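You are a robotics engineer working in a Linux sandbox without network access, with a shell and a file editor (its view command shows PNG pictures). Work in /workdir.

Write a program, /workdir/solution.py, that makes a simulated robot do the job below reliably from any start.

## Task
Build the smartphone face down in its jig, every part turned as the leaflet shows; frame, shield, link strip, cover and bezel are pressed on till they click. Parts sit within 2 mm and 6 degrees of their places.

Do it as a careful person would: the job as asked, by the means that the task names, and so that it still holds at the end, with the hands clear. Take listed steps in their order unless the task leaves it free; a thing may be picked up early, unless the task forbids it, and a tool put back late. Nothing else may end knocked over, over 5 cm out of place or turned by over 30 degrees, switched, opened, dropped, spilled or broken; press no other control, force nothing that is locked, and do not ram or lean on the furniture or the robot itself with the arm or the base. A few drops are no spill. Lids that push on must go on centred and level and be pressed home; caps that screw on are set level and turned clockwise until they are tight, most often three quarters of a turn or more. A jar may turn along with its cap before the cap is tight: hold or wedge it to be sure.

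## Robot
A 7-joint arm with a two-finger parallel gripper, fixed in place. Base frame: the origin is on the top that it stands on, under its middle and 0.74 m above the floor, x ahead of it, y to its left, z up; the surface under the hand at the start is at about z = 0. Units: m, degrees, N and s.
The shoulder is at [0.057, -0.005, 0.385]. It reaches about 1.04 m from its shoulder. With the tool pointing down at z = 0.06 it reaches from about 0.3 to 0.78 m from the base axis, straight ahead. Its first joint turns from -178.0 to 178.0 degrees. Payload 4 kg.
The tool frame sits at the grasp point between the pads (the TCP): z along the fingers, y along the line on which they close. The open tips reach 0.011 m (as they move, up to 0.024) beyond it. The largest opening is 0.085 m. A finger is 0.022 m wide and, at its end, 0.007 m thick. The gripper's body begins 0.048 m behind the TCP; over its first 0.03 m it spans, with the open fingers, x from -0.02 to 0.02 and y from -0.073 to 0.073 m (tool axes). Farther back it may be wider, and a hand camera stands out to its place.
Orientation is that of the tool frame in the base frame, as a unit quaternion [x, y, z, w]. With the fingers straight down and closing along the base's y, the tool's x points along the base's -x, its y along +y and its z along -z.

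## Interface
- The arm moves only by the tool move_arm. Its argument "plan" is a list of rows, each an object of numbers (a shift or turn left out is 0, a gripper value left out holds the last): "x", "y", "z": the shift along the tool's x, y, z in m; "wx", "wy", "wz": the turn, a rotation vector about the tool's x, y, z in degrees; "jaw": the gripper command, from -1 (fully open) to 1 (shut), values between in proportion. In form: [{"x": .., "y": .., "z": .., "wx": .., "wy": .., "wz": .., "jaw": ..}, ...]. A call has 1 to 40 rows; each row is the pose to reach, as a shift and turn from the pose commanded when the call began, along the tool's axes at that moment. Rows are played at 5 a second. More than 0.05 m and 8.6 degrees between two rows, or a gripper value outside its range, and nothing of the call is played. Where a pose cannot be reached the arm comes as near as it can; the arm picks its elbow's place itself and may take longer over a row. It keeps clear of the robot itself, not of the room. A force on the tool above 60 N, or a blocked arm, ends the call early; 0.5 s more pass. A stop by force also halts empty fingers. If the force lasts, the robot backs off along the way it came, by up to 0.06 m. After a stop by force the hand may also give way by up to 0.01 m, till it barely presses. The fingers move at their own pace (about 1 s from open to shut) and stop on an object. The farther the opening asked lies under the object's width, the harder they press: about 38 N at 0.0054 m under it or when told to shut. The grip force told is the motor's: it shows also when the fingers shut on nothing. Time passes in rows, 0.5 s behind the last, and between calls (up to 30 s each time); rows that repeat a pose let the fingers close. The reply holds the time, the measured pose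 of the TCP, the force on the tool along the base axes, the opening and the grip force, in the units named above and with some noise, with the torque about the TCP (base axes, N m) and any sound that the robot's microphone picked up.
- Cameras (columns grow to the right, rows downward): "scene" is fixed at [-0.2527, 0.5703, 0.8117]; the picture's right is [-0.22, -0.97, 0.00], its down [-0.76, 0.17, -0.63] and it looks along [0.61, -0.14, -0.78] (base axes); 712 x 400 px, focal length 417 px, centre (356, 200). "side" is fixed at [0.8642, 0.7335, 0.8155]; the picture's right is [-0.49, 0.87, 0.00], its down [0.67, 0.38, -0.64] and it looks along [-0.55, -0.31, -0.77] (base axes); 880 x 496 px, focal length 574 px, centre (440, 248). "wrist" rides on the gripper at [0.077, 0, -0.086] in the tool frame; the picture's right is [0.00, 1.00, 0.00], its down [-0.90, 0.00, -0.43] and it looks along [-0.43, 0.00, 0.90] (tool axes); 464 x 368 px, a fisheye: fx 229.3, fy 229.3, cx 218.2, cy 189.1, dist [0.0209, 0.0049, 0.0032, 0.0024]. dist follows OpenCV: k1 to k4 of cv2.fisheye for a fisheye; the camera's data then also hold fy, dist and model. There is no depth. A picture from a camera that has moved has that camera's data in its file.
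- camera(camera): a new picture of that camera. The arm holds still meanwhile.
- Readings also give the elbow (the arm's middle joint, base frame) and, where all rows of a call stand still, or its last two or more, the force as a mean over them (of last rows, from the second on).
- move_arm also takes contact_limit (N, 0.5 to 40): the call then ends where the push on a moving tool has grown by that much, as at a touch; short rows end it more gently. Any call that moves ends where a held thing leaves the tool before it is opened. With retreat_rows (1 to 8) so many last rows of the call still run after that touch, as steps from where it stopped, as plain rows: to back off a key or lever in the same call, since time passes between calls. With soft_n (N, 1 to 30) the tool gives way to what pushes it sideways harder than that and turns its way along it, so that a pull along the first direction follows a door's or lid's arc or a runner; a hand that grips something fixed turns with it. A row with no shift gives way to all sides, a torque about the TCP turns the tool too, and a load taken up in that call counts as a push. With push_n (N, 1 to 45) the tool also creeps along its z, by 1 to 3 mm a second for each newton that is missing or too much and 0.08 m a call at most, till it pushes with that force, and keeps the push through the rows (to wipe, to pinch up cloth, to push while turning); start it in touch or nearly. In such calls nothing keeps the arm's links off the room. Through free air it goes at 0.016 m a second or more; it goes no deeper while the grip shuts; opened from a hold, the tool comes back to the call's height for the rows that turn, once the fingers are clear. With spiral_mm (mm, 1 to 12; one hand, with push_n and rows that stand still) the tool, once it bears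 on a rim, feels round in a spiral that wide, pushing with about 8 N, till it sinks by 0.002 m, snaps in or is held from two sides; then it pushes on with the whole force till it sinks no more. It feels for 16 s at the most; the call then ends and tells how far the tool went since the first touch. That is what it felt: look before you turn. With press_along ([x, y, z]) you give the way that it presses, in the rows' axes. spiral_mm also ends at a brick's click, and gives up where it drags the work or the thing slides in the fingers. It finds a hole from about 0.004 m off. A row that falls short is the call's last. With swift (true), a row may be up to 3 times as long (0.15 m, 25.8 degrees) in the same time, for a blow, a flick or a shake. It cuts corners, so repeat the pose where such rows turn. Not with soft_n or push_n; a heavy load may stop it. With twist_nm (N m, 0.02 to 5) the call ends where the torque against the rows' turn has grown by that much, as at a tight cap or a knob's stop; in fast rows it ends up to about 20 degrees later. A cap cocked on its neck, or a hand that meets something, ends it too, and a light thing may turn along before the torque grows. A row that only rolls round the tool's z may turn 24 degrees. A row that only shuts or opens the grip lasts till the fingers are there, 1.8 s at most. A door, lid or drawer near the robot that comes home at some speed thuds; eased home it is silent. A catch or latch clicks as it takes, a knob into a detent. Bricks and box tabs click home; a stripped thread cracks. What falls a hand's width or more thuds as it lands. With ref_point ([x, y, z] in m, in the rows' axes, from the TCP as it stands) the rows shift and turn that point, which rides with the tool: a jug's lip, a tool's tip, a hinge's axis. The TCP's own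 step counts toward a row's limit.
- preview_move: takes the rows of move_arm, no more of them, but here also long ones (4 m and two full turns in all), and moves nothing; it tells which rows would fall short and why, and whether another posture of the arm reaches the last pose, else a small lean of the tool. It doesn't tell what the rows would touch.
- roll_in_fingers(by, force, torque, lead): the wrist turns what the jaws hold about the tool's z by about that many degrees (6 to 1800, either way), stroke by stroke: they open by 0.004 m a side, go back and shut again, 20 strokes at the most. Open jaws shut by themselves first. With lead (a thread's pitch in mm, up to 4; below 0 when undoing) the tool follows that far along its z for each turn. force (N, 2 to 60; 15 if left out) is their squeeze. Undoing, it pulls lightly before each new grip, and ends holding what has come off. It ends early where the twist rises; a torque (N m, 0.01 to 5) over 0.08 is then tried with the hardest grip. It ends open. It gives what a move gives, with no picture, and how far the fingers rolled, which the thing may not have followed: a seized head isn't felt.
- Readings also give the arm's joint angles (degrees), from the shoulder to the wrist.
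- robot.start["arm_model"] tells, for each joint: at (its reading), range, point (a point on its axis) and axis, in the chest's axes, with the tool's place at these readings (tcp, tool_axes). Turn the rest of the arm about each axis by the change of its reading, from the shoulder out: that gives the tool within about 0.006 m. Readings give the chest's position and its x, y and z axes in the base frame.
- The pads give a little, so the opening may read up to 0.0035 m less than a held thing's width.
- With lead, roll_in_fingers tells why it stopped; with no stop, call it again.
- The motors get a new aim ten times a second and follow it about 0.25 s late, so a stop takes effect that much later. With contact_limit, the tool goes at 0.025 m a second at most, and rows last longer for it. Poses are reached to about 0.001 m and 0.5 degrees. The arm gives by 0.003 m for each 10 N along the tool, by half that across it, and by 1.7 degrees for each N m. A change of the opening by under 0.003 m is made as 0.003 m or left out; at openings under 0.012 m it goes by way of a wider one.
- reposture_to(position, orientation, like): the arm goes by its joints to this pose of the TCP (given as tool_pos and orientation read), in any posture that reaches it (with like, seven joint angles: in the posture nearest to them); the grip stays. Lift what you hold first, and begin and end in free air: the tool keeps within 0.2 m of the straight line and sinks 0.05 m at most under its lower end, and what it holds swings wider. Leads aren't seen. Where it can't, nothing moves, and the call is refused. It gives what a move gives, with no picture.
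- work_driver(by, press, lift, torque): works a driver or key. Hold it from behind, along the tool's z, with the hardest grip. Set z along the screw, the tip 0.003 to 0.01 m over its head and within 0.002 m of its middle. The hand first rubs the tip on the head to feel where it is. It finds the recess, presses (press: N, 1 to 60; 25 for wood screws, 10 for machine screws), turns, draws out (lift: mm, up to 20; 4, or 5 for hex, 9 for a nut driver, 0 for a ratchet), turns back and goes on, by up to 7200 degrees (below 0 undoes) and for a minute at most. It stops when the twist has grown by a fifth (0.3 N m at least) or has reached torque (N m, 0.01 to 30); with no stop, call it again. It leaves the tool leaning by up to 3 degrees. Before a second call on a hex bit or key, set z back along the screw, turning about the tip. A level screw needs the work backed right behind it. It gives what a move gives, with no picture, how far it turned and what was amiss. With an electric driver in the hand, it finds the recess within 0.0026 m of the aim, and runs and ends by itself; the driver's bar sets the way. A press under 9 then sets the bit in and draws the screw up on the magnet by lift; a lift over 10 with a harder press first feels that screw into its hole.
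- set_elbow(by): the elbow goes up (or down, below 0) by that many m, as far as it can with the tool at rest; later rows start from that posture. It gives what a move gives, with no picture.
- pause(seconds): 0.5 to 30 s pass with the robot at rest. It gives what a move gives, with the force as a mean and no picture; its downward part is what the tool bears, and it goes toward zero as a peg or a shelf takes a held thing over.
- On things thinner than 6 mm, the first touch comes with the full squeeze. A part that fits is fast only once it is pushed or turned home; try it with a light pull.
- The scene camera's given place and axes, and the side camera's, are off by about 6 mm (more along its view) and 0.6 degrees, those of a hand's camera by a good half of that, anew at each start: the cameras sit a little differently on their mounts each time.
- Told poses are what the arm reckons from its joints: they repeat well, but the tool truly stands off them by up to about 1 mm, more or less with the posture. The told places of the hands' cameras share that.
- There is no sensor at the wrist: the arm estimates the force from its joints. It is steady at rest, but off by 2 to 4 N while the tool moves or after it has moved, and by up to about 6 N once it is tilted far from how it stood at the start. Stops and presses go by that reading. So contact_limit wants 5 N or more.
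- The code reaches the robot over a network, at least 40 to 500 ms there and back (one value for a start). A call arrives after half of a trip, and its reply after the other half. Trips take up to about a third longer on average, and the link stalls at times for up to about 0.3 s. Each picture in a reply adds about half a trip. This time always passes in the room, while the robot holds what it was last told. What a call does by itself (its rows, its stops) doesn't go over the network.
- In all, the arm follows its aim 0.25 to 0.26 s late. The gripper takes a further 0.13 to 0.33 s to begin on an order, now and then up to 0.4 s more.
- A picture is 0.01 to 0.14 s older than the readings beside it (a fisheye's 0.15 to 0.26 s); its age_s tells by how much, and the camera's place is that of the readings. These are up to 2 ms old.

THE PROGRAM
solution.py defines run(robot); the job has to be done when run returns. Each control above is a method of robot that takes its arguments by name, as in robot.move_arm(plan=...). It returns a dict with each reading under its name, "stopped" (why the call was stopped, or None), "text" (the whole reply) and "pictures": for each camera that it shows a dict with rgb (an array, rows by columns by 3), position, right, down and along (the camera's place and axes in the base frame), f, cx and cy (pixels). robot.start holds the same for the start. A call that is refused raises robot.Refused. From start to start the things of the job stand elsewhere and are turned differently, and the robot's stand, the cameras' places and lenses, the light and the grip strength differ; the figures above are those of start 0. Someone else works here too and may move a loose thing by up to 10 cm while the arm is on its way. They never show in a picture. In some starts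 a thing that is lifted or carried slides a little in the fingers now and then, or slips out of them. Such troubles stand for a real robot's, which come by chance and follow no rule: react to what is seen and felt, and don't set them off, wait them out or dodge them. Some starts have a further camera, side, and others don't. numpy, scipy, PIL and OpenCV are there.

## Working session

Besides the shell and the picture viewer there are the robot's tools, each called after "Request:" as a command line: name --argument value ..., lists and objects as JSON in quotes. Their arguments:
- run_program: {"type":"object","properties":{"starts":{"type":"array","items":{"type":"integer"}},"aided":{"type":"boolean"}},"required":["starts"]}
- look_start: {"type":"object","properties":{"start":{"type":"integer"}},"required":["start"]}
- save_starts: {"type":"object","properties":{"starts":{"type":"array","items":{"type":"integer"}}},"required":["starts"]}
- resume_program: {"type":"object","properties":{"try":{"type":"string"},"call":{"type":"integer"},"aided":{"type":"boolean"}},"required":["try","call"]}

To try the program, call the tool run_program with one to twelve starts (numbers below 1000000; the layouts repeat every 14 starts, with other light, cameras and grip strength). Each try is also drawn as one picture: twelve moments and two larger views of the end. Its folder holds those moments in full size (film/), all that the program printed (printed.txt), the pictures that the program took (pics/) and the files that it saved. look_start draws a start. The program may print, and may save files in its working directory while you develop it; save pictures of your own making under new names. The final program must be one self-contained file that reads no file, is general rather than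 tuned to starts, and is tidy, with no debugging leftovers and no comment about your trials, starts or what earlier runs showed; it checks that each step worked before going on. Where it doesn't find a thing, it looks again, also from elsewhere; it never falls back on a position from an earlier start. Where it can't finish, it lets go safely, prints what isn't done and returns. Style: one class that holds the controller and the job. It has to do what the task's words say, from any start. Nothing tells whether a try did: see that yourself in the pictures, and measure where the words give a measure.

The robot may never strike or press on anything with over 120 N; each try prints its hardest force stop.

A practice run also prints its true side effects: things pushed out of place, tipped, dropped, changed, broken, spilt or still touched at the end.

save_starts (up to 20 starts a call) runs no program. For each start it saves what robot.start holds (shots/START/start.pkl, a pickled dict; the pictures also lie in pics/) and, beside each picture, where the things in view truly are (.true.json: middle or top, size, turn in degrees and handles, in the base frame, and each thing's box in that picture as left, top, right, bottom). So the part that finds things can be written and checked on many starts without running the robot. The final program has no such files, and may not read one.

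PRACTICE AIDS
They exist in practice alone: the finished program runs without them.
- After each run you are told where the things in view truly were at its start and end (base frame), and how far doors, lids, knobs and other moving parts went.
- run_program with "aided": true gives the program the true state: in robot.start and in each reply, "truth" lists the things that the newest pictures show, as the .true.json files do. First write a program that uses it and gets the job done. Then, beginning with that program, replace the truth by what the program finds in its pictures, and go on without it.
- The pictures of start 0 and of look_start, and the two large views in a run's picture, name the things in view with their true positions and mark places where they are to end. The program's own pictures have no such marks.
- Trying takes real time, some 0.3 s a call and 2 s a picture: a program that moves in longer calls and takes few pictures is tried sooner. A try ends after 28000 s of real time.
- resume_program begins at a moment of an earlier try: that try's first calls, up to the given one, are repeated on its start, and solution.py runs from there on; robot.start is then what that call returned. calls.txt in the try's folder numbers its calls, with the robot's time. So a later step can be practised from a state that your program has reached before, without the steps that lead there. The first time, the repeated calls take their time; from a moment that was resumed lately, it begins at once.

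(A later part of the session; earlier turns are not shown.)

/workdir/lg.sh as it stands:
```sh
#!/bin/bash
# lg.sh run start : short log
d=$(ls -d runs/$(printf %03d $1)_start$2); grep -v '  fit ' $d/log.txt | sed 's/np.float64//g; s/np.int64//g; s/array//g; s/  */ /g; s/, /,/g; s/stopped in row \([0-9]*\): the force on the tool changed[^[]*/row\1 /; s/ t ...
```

```bash
cd /workdir; for s in 12 26; do grep -h '=====\| T \|gone' runs/013_start$s/log.txt | sed 's/^\[[^]]*\] //; s/, None//; s/closed (\([^,]*\), \([^,]*\), \[[^]]*\])/c \1 \2/; s/stopped in.*\[/[/' | cut -c1-150 | head -40; done; echo; grep -h 'left the' runs/0*/log.txt | cut -c1-200 | head; ./lg.sh 33 5 | grep -B4 -A3 'slipped' | grep -v refused | cut -c1-150
```

```text
===== display [628.74, 308.66, 11.05] [178.0, 0.0, -0.0]
T -4 2 at [0.1, -0.7, 0.6] c 0.0598 5.8 lifted (0.0598, 6.1)  [0.81, 0.39, 0.14] [0.2, -0.0, -0.2] 0.82 69
T -4 60 at [0.2, -0.4, 0.4] c 0.0598 40.2 lifted (0.0598, 39.8)  [0.76, 0.46, 0.19] [0.2, 0.1, -0.0] 0.77 83
T -1.5 2 at [-0.6, 0.5, 0.1] c 0.0598 8.0 lifted (0.0598, 8.0)  [1.8, 0.14, -0.07] [0.6, -0.1, 0.3] 0.84 97
T -1.5 60 at [0.2, -0.0, -0.0] c 0.0598 38.9 lifted (0.0598, 39.5)  [1.19, -0.76, -0.17] [0.3, 0.3, 0.3] 0.81 109
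T 0 2 at [-0.1, -0.2, 0.1] c 0.0598 8.4 lifted (0.0598, 7.5)  [0.95, 0.43, 0.06] [0.2, 0.1, 0.3] 0.81 121
T 0 4 at [-0.3, -0.0, 0.1] c 0.0598 15.5 lifted (0.0598, 16.0)  [0.54, -0.24, 0.07] [0.1, -0.4, 0.9] 0.84 135
T 1 2 at [-0.2, 0.2, 0.1] c 0.0598 4.6 lifted (0.0585, 0.1) LOST [0.25, 0.35, -5.71] [0.4, 0.1, 0.1] 0.85 149
T 1.7 2 at [0.3, 0.1, 0.2] c 0.0592 1.7 lifted (0.0585, 0.1)  [0.71, 0.72, -7.05] [0.3, 0.2, -0.1] 0.84 162
T 2.2 1.5 at [0.1, 0.1, 0.2] c 0.0588 0.6 lifted (0.0585, 0.1)  [0.94, 0.56, -7.3] [0.3, 0.4, -0.0] 0.85 175
T 0 60 at [-0.4, -0.3, -0.0] closed (0.0, 31.8, [-2.25, 0.18, 6.07], '[0.6, -1.6, -0.8] 0.14 189
gone 0.1467545994549932
===== motor [202.66, 387.55, 11.45] [178.2, 0.0, 0.0]
T 0 2 at [0.1, 0.0, -0.1] c 0.0153 6.9 lifted (0.0153, 7.1)  [-0.62, 0.27, 0.28] [0.3, 1.2, -0.9] 0.82 210
T 2.3 2 at [-0.0, 0.4, 0.2] c 0.0153 7.6 lifted (0.0153, 8.1)  [0.2, 0.74, 0.38] [0.2, 0.4, -0.6] 0.86 224
T 2.3 4 at [-0.4, 0.3, -0.5] c 0.0156 20.6 lifted (0.0156, 20.6)  [0.11, 0.88, -0.47] [0.3, 0.5, -0.2] 0.9 238
T 4 2 at [0.1, 0.1, -0.1] c 0.0122 0.1 lifted (0.0122, 0.0)  [-2.72, 0.75, -3.58] [-0.2, 2.2, -0.4] 0.87 249
T 2.3 60 at [0.5, 0.4, -0.1] c 0.0153 41.3 lifted (0.0153, 41.0)  [0.75, 0.48, -1.23] [0.1, -0.3, 0.3] 0.93 263
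===== charging board [196.68, 325.9, 11.56] [178.4, 0.0, 0.0]
T 0 2 at [-0.0, 0.1, 0.7] c 0.0156 6.8 lifted (0.0156, 7.1)  [0.56, -0.65, -0.23] [0.4, -2.0, 0.0] 0.66 288
T 1 2 at [-0.6, 0.2, 0.2] c 0.0153 7.5 lifted (0.0153, 8.3)  [-0.53, -0.84, -0.37] [0.2, -1.1, 0.1] 0.69 302
T 1.7 2 at [0.3, 0.6, 0.1] c 0.0156 7.6 lifted (0.0156, 8.1)  [-0.11, -0.95, -0.21] [-0.6, -1.1, -0.1] 0.71 316
T 2.2 1.5 at [-0.1, 0.1, 0.2] c 0.0129 0.5 lifted (0.0129, 0.0)  [0.0, 3.86, -0.31] [0.9, -0.1, -0.0] 0.17 327
gone 0.1342947314499161
===== link strip [133.56, 355.6, 11.19] [178.6, 0.0, 0.0]
T -1 2 at [-0.0, -0.1, 0.2] c 0.0099 22.1 lifted (0.0037, 0.1) LOST [0.56, 1.56, -2.58] [1.7, -0.4, -1.4] 0.68 349
T 0 2 at [0.2, 0.2, 0.6] c 0.0085 2.0 lifted (0.0082, 0.0)  [0.81, 1.55, -3.77] [1.4, -0.4, 1.4] 0.86 362
gone 0.2102040048775577
===== display [629.35, 307.38, 10.59] [177.4, 0.0, -0.0]
T -4 2 at [-0.0, 0.1, 0.0] c 0.0602 5.0 lifted (0.0602, 5.2)  [-0.5, -0.11, -0.51] [0.0, 0.2, 0.2] 0.66 65
T -4 60 at [0.2, -0.1, -0.4] c 0.0602 43.7 lifted (0.0602, 44.2)  [-0.58, -0.15, -0.42] [-0.0, -0.0, 0.1] 0.69 79
T -1.5 2 at [0.2, -0.6, -0.2] c 0.0605 11.7 lifted (0.0605, 11.7)  [-1.04, 0.2, -0.14] [0.4, -0.2, -0.0] 0.7 93
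T -1.5 60 at [-0.2, -0.1, -0.5] c 0.0602 43.7 lifted (0.0602, 43.8)  [-0.56, -0.32, -0.25] [0.1, -0.0, 0.1] 0.68 107
T 0 2 at [0.2, -0.1, -0.1] c 0.0602 7.9 lifted (0.0602, 8.1)  [-0.62, -0.2, -0.29] [0.1, 0.5, -0.1] 0.74 121
T 0 4 at [-0.4, -0.2, -0.5] c 0.0602 17.4 lifted (0.0557, 0.1) LOST [-2.94, -0.13, -5.17] [0.9, -0.4, 0.1] 0.72 135
T 1 2 at [-0.0, -0.1, 0.1] closed (0.0576, 0.3, [-0.32, 1.01, 2.06], '[0.8, -2.5, -2.1] 0.32 145
gone 0.26177510259733555
===== motor [203.21, 386.57, 10.67] [177.7, -0.0, 0.0]
T 0 2 at [-0.6, 0.5, -0.3] c 0.0154 12.5 lifted (0.0154, 12.5)  [-0.04, 1.39, -0.24] [-0.1, 1.7, 0.6] 0.79 170
T 2.3 2 at [-0.1, 0.6, -0.2] c 0.0157 9.1 lifted (0.0157, 9.8)  [-0.2, 1.27, -0.1] [0.2, 2.1, -0.3] 0.74 184
T 2.3 4 at [0.2, -0.0, -0.2] c 0.0154 21.8 lifted (0.0154, 23.0)  [-0.13, 0.53, -0.68] [0.6, 1.4, -0.3] 0.76 195
T 4 2 at [-0.1, 0.5, 0.0] c 0.0125 0.1 lifted (0.0125, 0.0)  [-2.45, 0.82, -3.86] [0.2, 2.8, 0.1] 0.72 209
T 2.3 60 at [0.0, 0.2, 0.4] c 0.0154 44.5 lifted (0.0154, 44.5)  [0.09, 0.97, -0.63] [0.4, 0.7, 0.1] 0.73 223
===== charging board [197.51, 324.99, 10.55] [178.6, 0.0, 0.0]
T 0 2 at [-0.1, 0.0, -0.1] c 0.0154 12.3 lifted (0.0154, 12.6)  [0.97, 0.71, 0.2] [0.0, -1.6, -0.9] 0.53 245
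T 1 2 at [-0.3, -0.1, 0.0] c 0.0154 9.0 lifted (0.0154, 9.5)  [-0.08, 0.67, 0.66] [-0.0, -2.3, -0.8] 0.55 257
T 1.7 2 at [0.4, -0.4, -0.1] c 0.0157 13.1 lifted (0.0157, 12.7)  [0.84, 1.26, 0.17] [-0.3, -1.5, -0.8] 0.58 271
T 2.2 1.5 at [-0.3, -0.1, -0.2] c 0.0157 9.1 lifted (0.0157, 9.6)  [0.72, 1.07, 0.88] [-0.1, -1.5, -0.8] 0.58 285
T 1 4 at [0.4, -0.7, 0.2] c 0.0154 21.9 lifted (0.0154, 22.2)  [0.47, 1.3, -0.13] [0.2, -1.8, -1.0] 0.51 299
T 0 60 at [0.2, -0.2, 0.1] c 0.0157 45.4 lifted (0.0157, 44.8)  [-0.39, 0.98, -0.06] [-0.1, -1.0, -0.5] 0.47 313
===== link strip [134.2, 353.71, 10.89] [178.2, 0.0, 0.0]
T -1 2 at [-0.2, -0.2, 0.1] c 0.0099 8.8 lifted (0.0099, 9.1)  [-0.82, 0.55, 0.99] [-0.2, -0.2, 1.2] 0.7 335
T 0 2 at [0.1, -0.2, 0.2] c 0.0067 0.1 lifted (0.007, 0.1)  [0.28, 1.94, -1.28] [-1.5, -0.3, -0.3] 0.72 347
T 0.6 2 at [0.1, -0.0, -0.2] c 0.0083 0.0 lifted (0.0083, 0.1)  [-0.74, 1.39, -1.95] [-0.6, -0.1, -1.4] 0.71 359
T -1 60 at [0.1, 0.1, -0.0] c 0.0099 45.0 lifted (0.0099, 44.8)  [-0.29, 2.69, 1.38] [-0.2, 0.1, -1.8] 0.69 370

[65 t136.6]   ! move_arm stopped in row 1: the held thing left the tool; the commanded pose is now the measured one ['stopped in row 1: the held thing left the tool; the commanded pose is now the meas
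[79 t182.6]   ! move_arm stopped in row 5: the held thing left the tool; the commanded pose is now the measured one ['stopped in row 5: the held thing left the tool; the commanded pose is now the meas
[92 t202.9]   ! move_arm stopped in row 5: the held thing left the tool; the commanded pose is now the measured one ['stopped in row 5: the held thing left the tool; the commanded pose is now the meas
[147 t268.0]   ! move_arm stopped in row 5: the held thing left the tool; the commanded pose is now the measured one ['stopped in row 5: the held thing left the tool; the commanded pose is now the mea
[186 t321.5]   ! move_arm stopped in row 1: the held thing left the tool; the commanded pose is now the measured one ['stopped in row 1: the held thing left the tool; the commanded pose is now the mea
[187 t322.6]   ! move_arm stopped in row 3: the held thing left the tool; the commanded pose is now the measured one ['stopped in row 3: the held thing left the tool; the commanded pose is now the mea
[189 t323.8] T 0 60 at [-0.4, -0.3, -0.0] closed (0.0, 31.8, [-2.25, 0.18, 6.07], 'stopped in row 1: the held thing left the tool; the commanded pose is now the measured one') lifted (0.0, 31.8) LOST 
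[347 t570.1]   ! move_arm stopped in row 6: the held thing left the tool; the commanded pose is now the measured one ['stopped in row 6: the held thing left the tool; the commanded pose is now the mea
[133 t285.7]   ! move_arm stopped in row 4: the held thing left the tool; the commanded pose is now the measured one ['stopped in row 4: the held thing left the tool; the commanded pose is now the mea
[142 t298.3]   ! move_arm stopped in row 1: the held thing left the tool; the commanded pose is now the measured one ['stopped in row 1: the held thing left the tool; the commanded pose is now the mea
[96] last look [-0.33,0.72,0.0] [-0.0,-0.0,0.0] 0.8310138110178842
[98] at grip [-0.14,0.2,-0.07] [0.2,0.3,-0.0]
[99] closed [-1.0,0.46,-0.52] [0.2,0.2,-0.1] 0.06 13.1 [-0.25 1.24 0.62]
[105] grip [-0.12,0.83,0.12] [0.6,-0.1,0.5] 0.65 1
[105] TROUBLE the display slipped out of the fingers
[113] RATING display 0.7 [561.85,-130.99,20.06] [135.1,0.0,-0.0]
[113] MISFIT display [-0.36,-0.13,0.07] [0.0,0.2,-0.1] rise 0.26
[113] ===== frame
--
[397] at grip [-0.4,0.26,-0.07] [0.3,0.0,-0.1]
[398] closed [-0.33,0.33,-0.07] [-0.3,0.0,-0.1] 0.0144 13.2 [-0.21 1.07 0.35]
[403] grip [-0.65,0.83,-0.01] [0.2,0.3,0.0] 0.42 9
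[406] grip [0.57,0.43,0.0] [0.1,0.3,0.0] 0.34 9
[406] TROUBLE the earpiece slipped out of the fingers
[414] RATING earpiece 0.0 [527.92,-178.59,8.06] [135.0,0.0,0.0]
[426] RATING earpiece 0.01 [527.51,28.2,12.85] [138.5,3.1,94.4]
[432] RATING earpiece 0.0 [528.02,-176.69,9.06] [135.0,0.0,0.0]
--
[595] closed [-0.53,0.01,-0.07] [0.1,-0.1,-0.2] 0.0528 19.6 [-1.25 0.1 0.73]
[600] grip [-0.43,2.92,0.12] [-0.8,0.1,6.4] 0.49 1
[603] grip [0.65,0.23,0.15] [-0.1,-0.1,1.0] 0.54 1
[604] above rim 2.5 drop 2.3 [0.18,-0.47,3.8] [0.2,-0.1,-0.1]
[606] TROUBLE the battery slipped out of the fingers
[607] ! move_arm stopped in row 3: the held thing left the tool; the commanded pose is now the measured one ['stopped in row 3: the held thing left th
[614] RATING battery 0.08 [570.61,-132.58,8.04] [135.3,0.0,0.0]
[626] RATING battery 0.23 [581.71,-145.89,10.64] [135.1,-11.5,-0.7]
```

```bash
cd /workdir; wc -l src/*; cat src/00_head.py src/10_init.py
```

```text
  104 src/00_head.py
   37 src/10_init.py
  324 src/20_vision.py
  220 src/30_arm.py
  315 src/40_find.py
  104 src/50_plan.py
  310 src/60_job.py
    4 src/90_run.py
 1418 total
"""Builds the smartphone in its jig, in the order and the turn that the leaflet shows."""
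import contextlib
import functools
import itertools

import cv2
import numpy as np
from scipy.spatial.transform import Rotation

MM = 1e-3
DEG = np.pi / 180

# Typical look of each surface, and how far its hue may stray.
COLOURS = {
    'table': ((130, 157, 138), .06), 'tray': ((86, 108, 148), .11), 'dark': ((60, 61, 61), .09),
    'grey': ((175, 177, 178), .06), 'white': ((225, 222, 212), .06), 'red': ((190, 75, 63), .2),
    'orange': ((215, 145, 85), .15), 'yellow': ((222, 192, 62), .18), 'gold': ((215, 185, 85), .2),
    'copper': ((200, 120, 65), .19), 'teal': ((68, 142, 128), .13), 'green': ((62, 120, 82), .14),
    'blue': ((48, 88, 145), .15), 'slate': ((85, 85, 85), .07),
}

# The stands that are moulded into the small tray, by the part that each is made for: (x, y, width, length) in mm.
STANDS = {
    'battery': (-95, 48, 43, 46), 'main board': (-5, 62, 43, 21), 'shield': (68, 62, 15, 16),
    'bezel': (-80, -14, 25, 12), 'loudspeaker': (-10, 0, 12, 12), 'charging board': (44, 0, 16, 12),
    'link strip': (108, -28, 8, 60), 'earpiece': (-108, -62, 17, 12), 'gold camera': (-58, -62, 10, 12),
    'silver camera': (-10, -62, 12, 12), 'motor': (40, -62, 10, 12),
}

# Each thing is a stack of plates: (x, y, width, length, bottom, top, colour), in mm from the middle of
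# its underside, with y toward the top end of the phone. A length of 0 makes the plate a disc.
MODELS = {
    'jig': [(0, 0, 100, 166, 0, 13.3, 'slate'), (0, 0, 48, 112, 13.3, 20, 'red')]
    + [(a * 32.4, b * 57, 3.6, 20, 13.3, 26, 'white') for a in (-1, 1) for b in (-1, 1)]
    + [(a * 24.2, b * 65.3, 13, 3.4, 13.3, 26, 'white') for a in (-1, 1) for b in (-1, 1)],
    'display': [(0, 0, 60, 126, 0, 3, 'dark'), (0, 0, 55.3, 121.3, 3, 3, 'grey'), (0, 2.8, 46.5, 54.8, 3, 3, 'orange'),
                (0, -46.9, 22.2, 20.3, 3, 3, 'orange'), (0, -45, 9, 7.2, 3, 3, 'dark'), (0, 54.2, 5.8, 0, 3, 3, 'dark')],
    'frame': [(0, 0, 60, 126, 0, 2.5, 'grey')]
    + [(a * 17.7, -14.35, 8.8, 46.2, 2.5, 2.5, 'yellow') for a in (-1, 1)]
    + [(a * 27.55, 0, 1.6, 123.4, 2.5, 5, 'dark') for a in (-1, 1)]
    + [(0, y, 53.5, 1.6, 2.5, 5, 'dark') for y in (-60.9, -43.3, 14.6, 43.7, 60.9)]
    + [(x, y, 1.6, 16, 2.5, 5, 'dark') for x, y in ((-10.35, -52.1), (12.4, -52.1), (-4.45, 52.3), (10.6, 52.3))],
    'motor': [(0, 0, 12.7, 14.8, 0, 5.8, 'grey'), (0, 0, 8.8, 0, 5.8, 5.8, 'red')],
    'charging board': [(0, 0, 20.1, 14.8, 0, 3, 'blue'), (-1.1, -4, 8.7, 6.8, 3, 4.7, 'grey'),
                       (0, 4.2, 10.1, 4, 3, 4.5, 'dark'), (0, 4.2, 8, 1.4, 4.5, 4.5, 'gold')],
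    'loudspeaker': [(0, 0, 14.8, 14.8, 0, 5.7, 'dark'), (0, 0, 10.7, 11.3, 5.7, 5.7, 'grey'),
                    (0, 0, 7.6, 8.3, 5.7, 5.7, 'dark')],
    'silver camera': [(0, 0, 14.5, 14.6, 0, 5.4, 'grey'), (0, 0, 11, 0, 5.4, 7.2, 'dark')],
    'gold camera': [(0, 0, 12.6, 14.6, 0, 5.2, 'gold'), (0, 0, 8.2, 0, 5.2, 7, 'dark')],
    'earpiece': [(0, 0, 20.7, 14.7, 0, 6, 'white'), (0, 0, 14.5, 4.8, 6, 6, 'dark')],
    'main board': [(0, 0, 52.3, 26.2, 0, 3.5, 'green'), (-15.6, 0, 15.6, 16.6, 3.5, 5.6, 'dark'),
                   (3, 4.5, 8, 9.2, 3.5, 4.2, 'dark'), (17, -3, 13.8, 13.8, 3.5, 4.4, 'grey'),
                   (1, -8.5, 10.1, 4, 3.5, 4.5, 'dark'), (1, -8.5, 8, 1.4, 4.5, 4.5, 'gold')],
    'battery': [(0, 0, 52.1, 54.7, 0, 5, 'dark'), (0, 23, 51.8, 8.7, 5, 5, 'yellow')],
    'shield': [(0, 0, 18.5, 19.5, 0, 2.8, 'copper')],
    'link strip': [(0, 0, 10, 62.6, 0, 1.5, 'orange')] + [(0, b * 34.1, 11.8, 5.8, 0, 2.4, 'grey') for b in (-1, 1)],
    'cover': [(0, 0, 60, 126, 0, 9, 'teal'), (10.6, 52.3, 27, 11, 9, 11, 'dark')],
    'bezel': [(0, 0, 30.1, 14.1, 0, 4.2, 'dark')] + [(a * 7.5, 0, 10.3, 0, 4.2, 4.2, 'grey') for a in (-1, 1)]
    + [(a * 7.5, 0, 8.2, 0, 4.2, 4.2, 'dark') for a in (-1, 1)],
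    'small tray': [(0, 0, 300, 210, 0, 4, 'tray')] + [(*stand, 4, 11, 'tray') for stand in STANDS.values()]
    + [(a * 147.5, 0, 5, 210, 0, 11, 'tray') for a in (-1, 1)] + [(0, b * 102.5, 300, 5, 0, 11, 'tray') for b in (-1, 1)],
    'large tray': [(0, 0, 300, 190, 0, 4, 'tray'), (0, 0, 50, 116, 4, 11, 'tray'), (92, 0, 50, 116, 4, 11, 'tray')]
    + [(a * 147.5, 0, 5, 190, 0, 11, 'tray') for a in (-1, 1)] + [(0, b * 92.5, 300, 5, 0, 11, 'tray') for b in (-1, 1)],
}

# The steps: each part, what it is set on, and where on that (mm). All parts are turned as the jig is.
# The link strip only clicks with free room beneath it, so the main board waits on the battery till it has.
STEPS = (
    ('display', 'jig', (0, 0, 20)),
    ('frame', 'display', (0, 0, 3)),
    ('motor', 'frame', (20, -52.1, 2.5)),
    ('charging board', 'frame', (1, -52.1, 2.5)),
    ('loudspeaker', 'frame', (-18.95, -52.1, 2.5)),
    ('silver camera', 'frame', (19.05, 52.3, 2.5)),
    ('gold camera', 'frame', (3.05, 52.3, 2.5)),
    ('earpiece', 'frame', (-16, 52.3, 2.5)),
    ('battery', 'frame', (0, -14.3, 2.5)),
    ('main board', 'battery', (0, 12, 5)),
    ('shield', 'main board', (-15.6, 0, 4.7)),
    ('link strip', 'main board', (1, -42.8, 4.8)),
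    ('main board', 'frame', (0, 29.15, 2.5)),
    ('cover', 'frame', (0, 0, 2.5)),
    ('bezel', 'cover', (10.6, 52.3, 9.4)),
)
TRAYS = ('small tray', 'large tray')
PARTS = tuple(dict.fromkeys(step[0] for step in STEPS))
# In how many turns a thing looks the same.
SYMMETRY = {'loudspeaker': 4, 'silver camera': 4, 'motor': 2, 'gold camera': 2, 'earpiece': 2, 'shield': 2,
            'link strip': 2, 'bezel': 2, 'small tray': 2, 'large tray': 2}
# How high a part's sides are, where that is more than its lowest plate (mm).
FLANKS = {'charging board': 4.6, 'link strip': 1.5}
CLICKING = ('frame', 'shield', 'link strip', 'cover', 'bezel')

FACE_DOWN = np.diag([-1.0, 1.0, -1.0, 1.0])
CAMERA = np.array([.077, 0, -.086])
SIGHT = np.array([-np.sin(17 * DEG), 0, np.cos(17 * DEG)])
PAD = np.array([0, 0, .02])
CRUISE = .048  # the height that clears all things on the bench
PLAY = .008  # how much wider than a part the fingers open to take it
RELEASE = .004  # and to let go of it
BLUNT = .0023  # the end of a finger that has no pad
HOVER = .0015  # how far above its seat a part rests before it clicks
AWKWARD = 6  # the cost from which a grip is worth preparing for
LEAFLET = np.array([.21, .1485, .002])


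class Trouble(Exception):
    """A step went wrong in a way that a new attempt may mend."""


class OutOfReach(Trouble):
    """The arm cannot get to a pose."""


class PhoneBuilder:
    """The controller of the arm and the job that it does."""

    def __init__(self, robot):
        self.robot = robot
        self.models = {name: self.build_model(plates) for name, plates in MODELS.items()}
        self.poses = {}
        self.seats = {name: (base, place) for name, base, place in reversed(STEPS)}
        self.fitted = set()
        self.failed_holds = []
        self.overview = []
        self.table = 0.0
        self.snaps = 0
        self.cameras = [name for name in robot.start['pictures'] if name != 'wrist']
        self.held = self.held_width = self.grip = self.leaflet = None
        self.mount = np.eye(4)
        self.balance = np.ones(3, np.float32)
        chain, chest = robot.start['arm_model'], np.array(robot.start['chest position'])
        axes = np.array(chain['axis'])
        self.chain = list(zip(np.array(chain['point']) + chest, axes / np.linalg.norm(axes, axis=1)[:, None],
                              np.radians(chain['at'])))
        self.limits = np.radians(chain['range'])
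        self.chain_end = self.pose(chain['tcp'] + chest, Rotation.from_matrix(np.transpose(chain['tool_axes'])).as_rotvec())
        self.shoulder = np.append(self.chain[0][0][:2], chest[2])
        self.note(robot.start)
        self.aim = self.tool
```

```bash
cd /workdir; cat src/20_vision.py
```

```text
    # ------------------------------------------------------------------ geometry

    @staticmethod
    def pose(position=(0, 0, 0), turn=(0, 0, 0)):
        """A 4 x 4 pose from a position and a rotation vector."""
        matrix = np.eye(4)
        matrix[:3, :3] = cv2.Rodrigues(np.array(turn, float))[0]
        matrix[:3, 3] = position
        return matrix

    @staticmethod
    def apply(pose, points):
        return points @ pose[:3, :3].T + pose[:3, 3]

    @staticmethod
    def turn_of(pose):
        return Rotation.from_matrix(pose[:3, :3]).as_rotvec()

    @staticmethod
    def yaw_of(pose):
        return np.arctan2(pose[1, 0] - pose[0, 1], pose[0, 0] + pose[1, 1])

    @staticmethod
    def tilt_of(pose):
        return np.arccos(min(1, abs(pose[2, 2])))

    def level(self, pose):
        return self.pose(pose[:3, 3], (0, 0, self.yaw_of(pose)))

    def shifted(self, pose, shift):
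        return self.pose(shift) @ pose

    def gap(self, first, second):
        """The shift and the turn that lead from the first pose to the second, along the axes of the first."""
        between = np.linalg.inv(first) @ second
        return between[:3, 3], self.turn_of(between)

    # ------------------------------------------------------------------ models

    def build_model(self, plates):
        """Turns a stack of plates into boxes, and into sample points on the edges that show from above."""
        shape = np.array([plate[:6] for plate in plates], float) * MM
        disc = shape[:, 3] == 0
        shape[disc, 3] = shape[disc, 2]
        half = shape[:, 2:4] / 2
        solid = shape[:, 5] > shape[:, 4]
        model = dict(shape=shape, disc=disc, colours=[plate[6] for plate in plates],
                     size=np.append(2 * (abs(shape[:, :2]) + half).max(0), shape[:, 5].max()),
                     middles=np.c_[shape[:, :2], shape[:, 4:6].mean(1)][solid],
                     halves=np.c_[half * np.where(disc, .8, 1)[:, None], (shape[:, 5] - shape[:, 4]) / 2][solid])
        spacing = np.clip(model['size'][:2].mean() / 40, .7 * MM, 4 * MM)
        points, normals, owners = [], [], []
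        for index, middle in enumerate(shape[:, :2]):
            if disc[index]:
                angles = np.linspace(0, 2 * np.pi, int(2 * np.pi * half[index, 0] / spacing) + 4, endpoint=False)
                outward = np.c_[np.cos(angles), np.sin(angles)]
                rim = outward * half[index]
            else:
                rim, outward = [], []
                for normal in np.array([(1, 0), (-1, 0), (0, 1), (0, -1)]):
                    side = abs(normal[::-1]) * half[index]
                    run = .88 * side.sum() - .5 * MM
                    for share in np.linspace(-1, 1, int(2 * run / spacing) + 1) if run > spacing / 2 else ():
                        rim.append(normal * half[index] + abs(normal[::-1]) * run * share)
                        outward.append(normal)
            points += list(middle + np.array(rim))
            normals += list(outward)
            owners += [index] * len(rim)
        points, normals, owners = np.array(points), np.array(normals, float), np.array(owners)
        inner = self.top_plate(model, points - .25 * MM * normals)
        outer = self.top_plate(model, points + .25 * MM * normals)
        names = np.array(model['colours'] + [''])
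        keep = (inner == owners) & (names[inner] != names[outer]) & ((outer < 0) | (shape[outer, 5] <= shape[inner, 5]))
        inner, outer = inner[keep], outer[keep]
        rgb = np.array([COLOURS[name][0] for name in model['colours']], float)
        step = (rgb[outer] - rgb[inner]) * (outer >= 0)[:, None]
        model.update(points=np.c_[points[keep], shape[inner, 5]], normals=np.c_[normals[keep], np.zeros(keep.sum())],
                     feet=np.where(outer < 0, shape[inner, 4], shape[outer, 5]), inner=names[inner], outline=outer < 0,
                     step=step / np.maximum(np.linalg.norm(step, axis=1), 1)[:, None])
        return model

    @staticmethod
    def top_plate(model, points):
        """For each point of the plan view, the index of the plate that shows there, or -1."""
        found = np.full(points.shape[:-1], -1)
        for index in np.argsort(model['shape'][:, 5], kind='stable'):
            offset = abs(points - model['shape'][index, :2]) / (model['shape'][index, 2:4] / 2)
            found[(np.linalg.norm(offset, axis=-1) if model['disc'][index] else offset.max(-1)) <= 1] = index
        return found

    def boxes_of(self, name, pose):
        return pose, self.models[name]['middles'], self.models[name]['halves']

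    @staticmethod
    def tip_reach(width):
        """How far the finger tips stand beyond the grasp point at an opening."""
        return np.sqrt((57.5 * MM) ** 2 - (width / 2 - 5.5 * MM) ** 2) - 33.2 * MM

    def hand_boxes(self, tool, width):
        """The fingers, their links and the gripper's body."""
        tip, inner = self.tip_reach(width), width / 2
        middles = [(0, 0, -.098)]
        halves = [(.038, .04, .05)]
        for side in (-1, 1):
            middles += [(0, side * (inner + .0035), tip - .019), (0, side * (inner + .011), tip - .036),
                        (0, side * (inner + .03) / 2 + side * .008, tip - .068)]
            halves += [(.011, .0035, .019), (.012, .011, .014), (.02, (inner + .04) / 2, .024)]
        return tool, np.array(middles), np.array(halves)

    def hidden(self, points, eye, bodies, margin=0.0):
        """Which of the points lie behind one of the bodies (pose, box middles, box half sizes), seen from the eye."""
        result = np.zeros(len(points), bool)
        for pose, middles, halves in bodies:
            back = np.linalg.inv(pose)
            start = self.apply(back, points)
            ray = self.apply(back, eye) - start
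            ray[abs(ray) < 1e-9] = 1e-9
            grown = halves + (margin, margin, 0)
            low = (middles - grown - start[:, None]) / ray[:, None]
            high = (middles + grown - start[:, None]) / ray[:, None]
            enter, leave = np.minimum(low, high).max(2), np.maximum(low, high).min(2)
            result |= (leave > np.maximum(enter, 0) + .002).any(1)
        return result

    # ------------------------------------------------------------------ pictures

    def view_of(self, picture, hand=None):
        view = dict(picture, image=picture['rgb'] * (self.balance if hand else np.float32(1)), hand=hand, mounted=np.eye(4))
        view['mounted'][:3] = np.c_[picture['right'], picture['down'], picture['along'], picture['position']]
        return view

    def eye_of(self, view):
        return view['mounted'] @ self.mount if view['hand'] else view['mounted']

    def project(self, view, points):
        """The pixels of points in the base frame, and whether they are in the picture."""
        eye = self.eye_of(view)
        local = (points - eye[:3, 3]) @ eye[:3, :3]
        radius = np.hypot(local[..., 0], local[..., 1]) + 1e-12
        angle = np.arctan2(radius, local[..., 2])
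        if view.get('model') == 'fisheye':
            scale = angle * np.polyval(np.append(view['dist'][::-1], 1), angle ** 2) / radius
        else:
            scale = 1 / np.maximum(local[..., 2], 1e-3)
        pixels = local[..., :2] * scale[..., None] * (view['f'], view.get('fy', view['f'])) + (view['cx'], view['cy'])
        rows, columns = view['image'].shape[:2]
        inside = (pixels > 3).all(-1) & (pixels < (columns - 4, rows - 4)).all(-1) & (angle < 57 * DEG)
        return pixels, inside

    @staticmethod
    def sample(view, pixels):
        flat = pixels.reshape(len(pixels), -1, 2).astype(np.float32)
        values = cv2.remap(view['image'], flat, None, cv2.INTER_CUBIC, borderMode=cv2.BORDER_REPLICATE)
        return values.reshape(pixels.shape[:-1] + (3,))

    @staticmethod
    def hue_of(rgb):
        red, green, blue = np.moveaxis(np.asarray(rgb, np.float32), -1, 0)
        mean = (red + green + blue) / 3 + 12
        return np.stack([(red - green) / mean, ((red + green) / 2 - blue) / mean], -1) * .7

    def likeness(self, rgb, colour):
        """How well pixels match a colour, from 0 to 1. Bright metal loses its hue in a highlight."""
        typical, spread = COLOURS[colour]
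        match = 1 / (1 + (((self.hue_of(rgb) - self.hue_of(typical)) / spread) ** 2).sum(-1) ** 2 / 2)
        light = rgb.mean(-1)
        if colour == 'dark':
            return match * np.clip((135 - light) / 55, 0, 1)
        if colour == 'slate':
            return match * np.clip((185 - light) / 50, 0, 1)
        if colour in ('grey', 'white'):
            return match * np.clip((light - 60) / 55, 0, 1)
        if colour in ('gold', 'copper'):
            return np.maximum(match, np.clip((light - 190) / 40, 0, 1) * np.clip((rgb[..., 0] - rgb[..., 2]) / 30, 0, 1))
        return match

    # ------------------------------------------------------------------ fitting a model to pictures

    def match_edges(self, name, pose, view, reach, bodies):
        """Looks for each visible edge point of a model within reach pixels of where the pose puts it.

        Returns the points, how the edge's pixel offset grows as they move, the offsets found and their weights.
        """
        model, eye = self.models[name], self.eye_of(view)[:3, 3]
        normals = model['normals'] @ pose[:3, :3].T
        tops = self.apply(pose, model['points'])
        feet = self.apply(pose, np.c_[model['points'][:, :2], model['feet']])
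        facing = ((eye - tops) * normals).sum(1) > 0
        black = np.isin(model['inner'], ('dark', 'slate', 'tray'))
        points = np.where((facing & black)[:, None], feet, tops)
        pixels, inside = self.project(view, points)
        slope = np.stack([self.project(view, points + axis)[0] - pixels for axis in np.eye(3) * 1e-5], -1) / 1e-5
        along = np.einsum('nij,nj->ni', slope, np.cross(pose[:3, 2], normals))
        along /= np.linalg.norm(along, axis=1)[:, None]
        across = along[:, ::-1] * (-1, 1)
        gradient = np.einsum('ni,nij->nj', across, slope)
        flank = abs((gradient * (tops - feet)).sum(1)) * (facing & ~black)
        trust = np.where(flank > 3.5, .25, np.exp(-(flank / .8) ** 2))
        seen = inside & (trust > .1) & ~self.hidden(points + normals * .1 * MM, eye, [self.boxes_of(name, pose)])
        seen[seen] = ~self.hidden(points[seen], eye, bodies, .6 * MM)
        if view['hand']:
            seen[seen] = ~self.hidden(points[seen], eye, [view['hand']], -.6 * MM if name == self.held else 2 * MM)
        if not seen.any():
            return np.zeros((0, 3)), np.zeros((0, 3)), np.zeros(0), np.zeros(0), np.zeros(0)
        offsets = np.arange(-reach - 2, reach + 2.01, .25)
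        lines = pixels[seen, None] + across[seen, None] * offsets[:, None]
        profile = sum(self.sample(view, lines + along[seen, None] * side) for side in (-1, 0, 1)) / 3
        change = profile[:, 12:-4] - profile[:, 4:-12]
        strength = np.where(model['outline'][seen, None], np.linalg.norm(change, axis=2),
                            np.einsum('nsc,nc->ns', change, model['step'][seen]))
        belongs = np.zeros(strength.shape)
        for colour in set(model['inner'][seen]):
            rows = model['inner'][seen] == colour
            within, beyond = self.likeness(profile[rows, 2:-14], colour), self.likeness(profile[rows, 14:-2], colour)
            belongs[rows] = .25 + .75 * np.clip(within * (1.4 - beyond), 0, 1)
        offsets = offsets[8:-8]
        peak = np.zeros(strength.shape, bool)
        peak[:, 1:-1] = (strength[:, 1:-1] >= strength[:, :-2]) & (strength[:, 1:-1] > strength[:, 2:])
        merit = peak * np.sqrt(np.maximum(strength, 0)) * belongs * np.exp(-.5 * (offsets / reach) ** 2)
        rows, best = np.arange(len(merit)), np.clip(merit.argmax(1), 1, len(offsets) - 2)
        before, at, after = (strength[rows, best + k] for k in (-1, 0, 1))
        found = offsets[best] + .125 * np.clip((after - before) / np.maximum(2 * at - before - after, 1e-6), -1, 1)
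        clear = peak[rows, best] * np.clip((at - 6) / 22, 0, 1) * np.sqrt(belongs[rows, best])
        return points[seen], gradient[seen], found, clear * trust[seen], trust[seen]

    def fit(self, name, pose, views, spread, reaches=(6, 4, 3, 2, 2), bodies=(), calibrate=False):
        """Moves a pose till the model's edges lie on those in the views; with calibrate, the hand camera too.

        spread tells how far it may be off: along its x, y and z in mm, then about them in degrees.
        Returns the pose and the share of the visible edges that agree with it.
        """
        prior = 1 / (np.array(spread) * np.repeat((MM, DEG), 3)) ** 2
        if calibrate:
            prior = np.r_[prior, [(5 * MM) ** -2] * 3, [(.5 * DEG) ** -2] * 3]
        centre = self.pose((0, 0, self.models[name]['points'][:, 2].mean()))
        first = now = pose @ centre
        share = 0.0
        for reach in reaches:
            terms = []
            for view in views:
                points, gradient, *rest = self.match_edges(name, now @ np.linalg.inv(centre), view, reach, bodies)
                moves = [np.c_[gradient @ frame[:3, :3], np.cross(points - frame[:3, 3], gradient) @ frame[:3, :3]]
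                         for frame in (now, self.eye_of(view))]
                terms.append((np.c_[moves[0], -moves[1]][:, :len(prior)], *rest))
            jacobian, found, weight, trust = map(np.concatenate, zip(*terms))
            if trust.sum() < 12:
                return pose, 0.0
            strayed = np.concatenate(self.gap(first, now) + self.gap(np.eye(4), self.mount))[:len(prior)]
            step = np.zeros(len(prior))
            for scale in np.array([.5, .35, .25, .25]) * reach:
                weighted = jacobian.T * (weight / (1 + ((found - jacobian @ step) / scale) ** 2))
                step = np.linalg.solve(weighted @ jacobian + np.diag(prior), weighted @ found - prior * strayed)
            now = now @ self.pose(step[:3], step[3:6])
            if calibrate:
                self.mount = self.mount @ self.pose(step[6:9], step[9:])
            share = (weight * (abs(found - jacobian @ step) < .8)).sum() / trust.sum()
        return now @ np.linalg.inv(centre), share

    def colour_score(self, name, pose, views, bodies=()):
        """How well the colours on a thing's top agree with the views, from 0 to 1."""
        model = self.models[name]
        grid = np.stack(np.meshgrid(*[np.linspace(-.46, .46, 31) * side for side in model['size'][:2]]), -1).reshape(-1, 2)
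        plates = self.top_plate(model, grid)
        points = self.apply(pose, np.c_[grid, model['shape'][plates, 5] + .1 * MM])[plates >= 0]
        colours = np.array(model['colours'])[plates[plates >= 0]]
        matches = {colour: [] for colour in set(colours)}
        for view in views:
            pixels, seen = self.project(view, points)
            seen &= ~self.hidden(points, self.eye_of(view)[:3, 3], list(bodies) + ([view['hand']] if view['hand'] else []))
            rgb = self.sample(view, pixels[None])[0]
            for colour in matches:
                matches[colour] += list(self.likeness(rgb[seen & (colours == colour)], colour))
        means = [(np.mean(values), np.sqrt(len(values))) for values in matches.values() if values]
        if not means:
            return 0.0
        means, weights = np.array(means).T
        return float(np.exp(np.average(np.log(means + .02), weights=weights)))

    def plan_view(self, view, centre, radius, height, cell):
        """The picture as seen straight from above on a level plane, and where it shows that plane."""
        steps = np.arange(-radius, radius, cell)
        points = np.stack(np.broadcast_arrays(centre[0] + steps[None], centre[1] + steps[:, None], height), -1)
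        pixels, seen = self.project(view, points)
        if view['hand']:
            coarse = points[::4, ::4]
            blocked = self.hidden(coarse.reshape(-1, 3), self.eye_of(view)[:3, 3], [view['hand']], 2 * MM)
            seen &= ~np.kron(blocked.reshape(coarse.shape[:2]), np.ones((4, 4), bool))[:len(steps), :len(steps)]
        return self.sample(view, pixels), seen, points

    def candidates(self, name, view, centre, radius, height, count=3):
        """The likeliest level poses of a thing with its top near a height, by its pattern of colours: (score, pose)."""
        model = self.models[name]
        size = model['size']
        cell = max(.9 * MM, size[:2].mean() / 45)
        span = np.hypot(*size[:2]) / 2 + 4 * cell
        rgb, seen, points = self.plan_view(view, centre, radius + span, height, cell)
        colours = sorted(set(model['colours']))
        maps = {colour: np.where(seen, self.likeness(rgb, colour), .25).astype(np.float32) for colour in colours}
        reach = int(span / cell)
        grid = np.stack(np.meshgrid(*[np.arange(-reach, reach + 1) * cell] * 2), -1)
        best = yaws = 0
        for yaw in np.arange(0, 360, 8 if size[:2].max() > .04 else 15) * DEG:
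            local = grid @ self.pose(turn=(0, 0, yaw))[:2, :2]
            plates = self.top_plate(model, local)
            beyond = (abs(local) - size[:2] / 2).max(-1)
            ring = (beyond > cell) & (beyond < 4 * cell)
            total = weights = 0
            for colour in colours:
                own = np.append(np.array(model['colours']) == colour, False)[plates]
                other = (ring | (plates >= 0)) & ~own
                if own.any():
                    kernel = (own / own.sum() - .7 * other / other.sum()).astype(np.float32)
                    weight = own.sum() ** .25
                    total = total + weight * np.log(np.maximum(cv2.matchTemplate(maps[colour], kernel, cv2.TM_CCORR), 0) + .05)
                    weights += weight
            score = np.exp(total / weights)
            yaws, best = np.where(score > best, yaw, yaws), np.maximum(score, best)
        found = []
        for _ in range(count):
            row, column = np.unravel_index(best.argmax(), best.shape)
            place = points[row + reach, column + reach] - (0, 0, model['points'][:, 2].mean())
            found.append((float(best[row, column]), self.pose(place, (0, 0, yaws[row, column]))))
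            cv2.circle(best, (int(column), int(row)), int(size[:2].min() / cell * .6) + 1, 0, -1)
        return found
```

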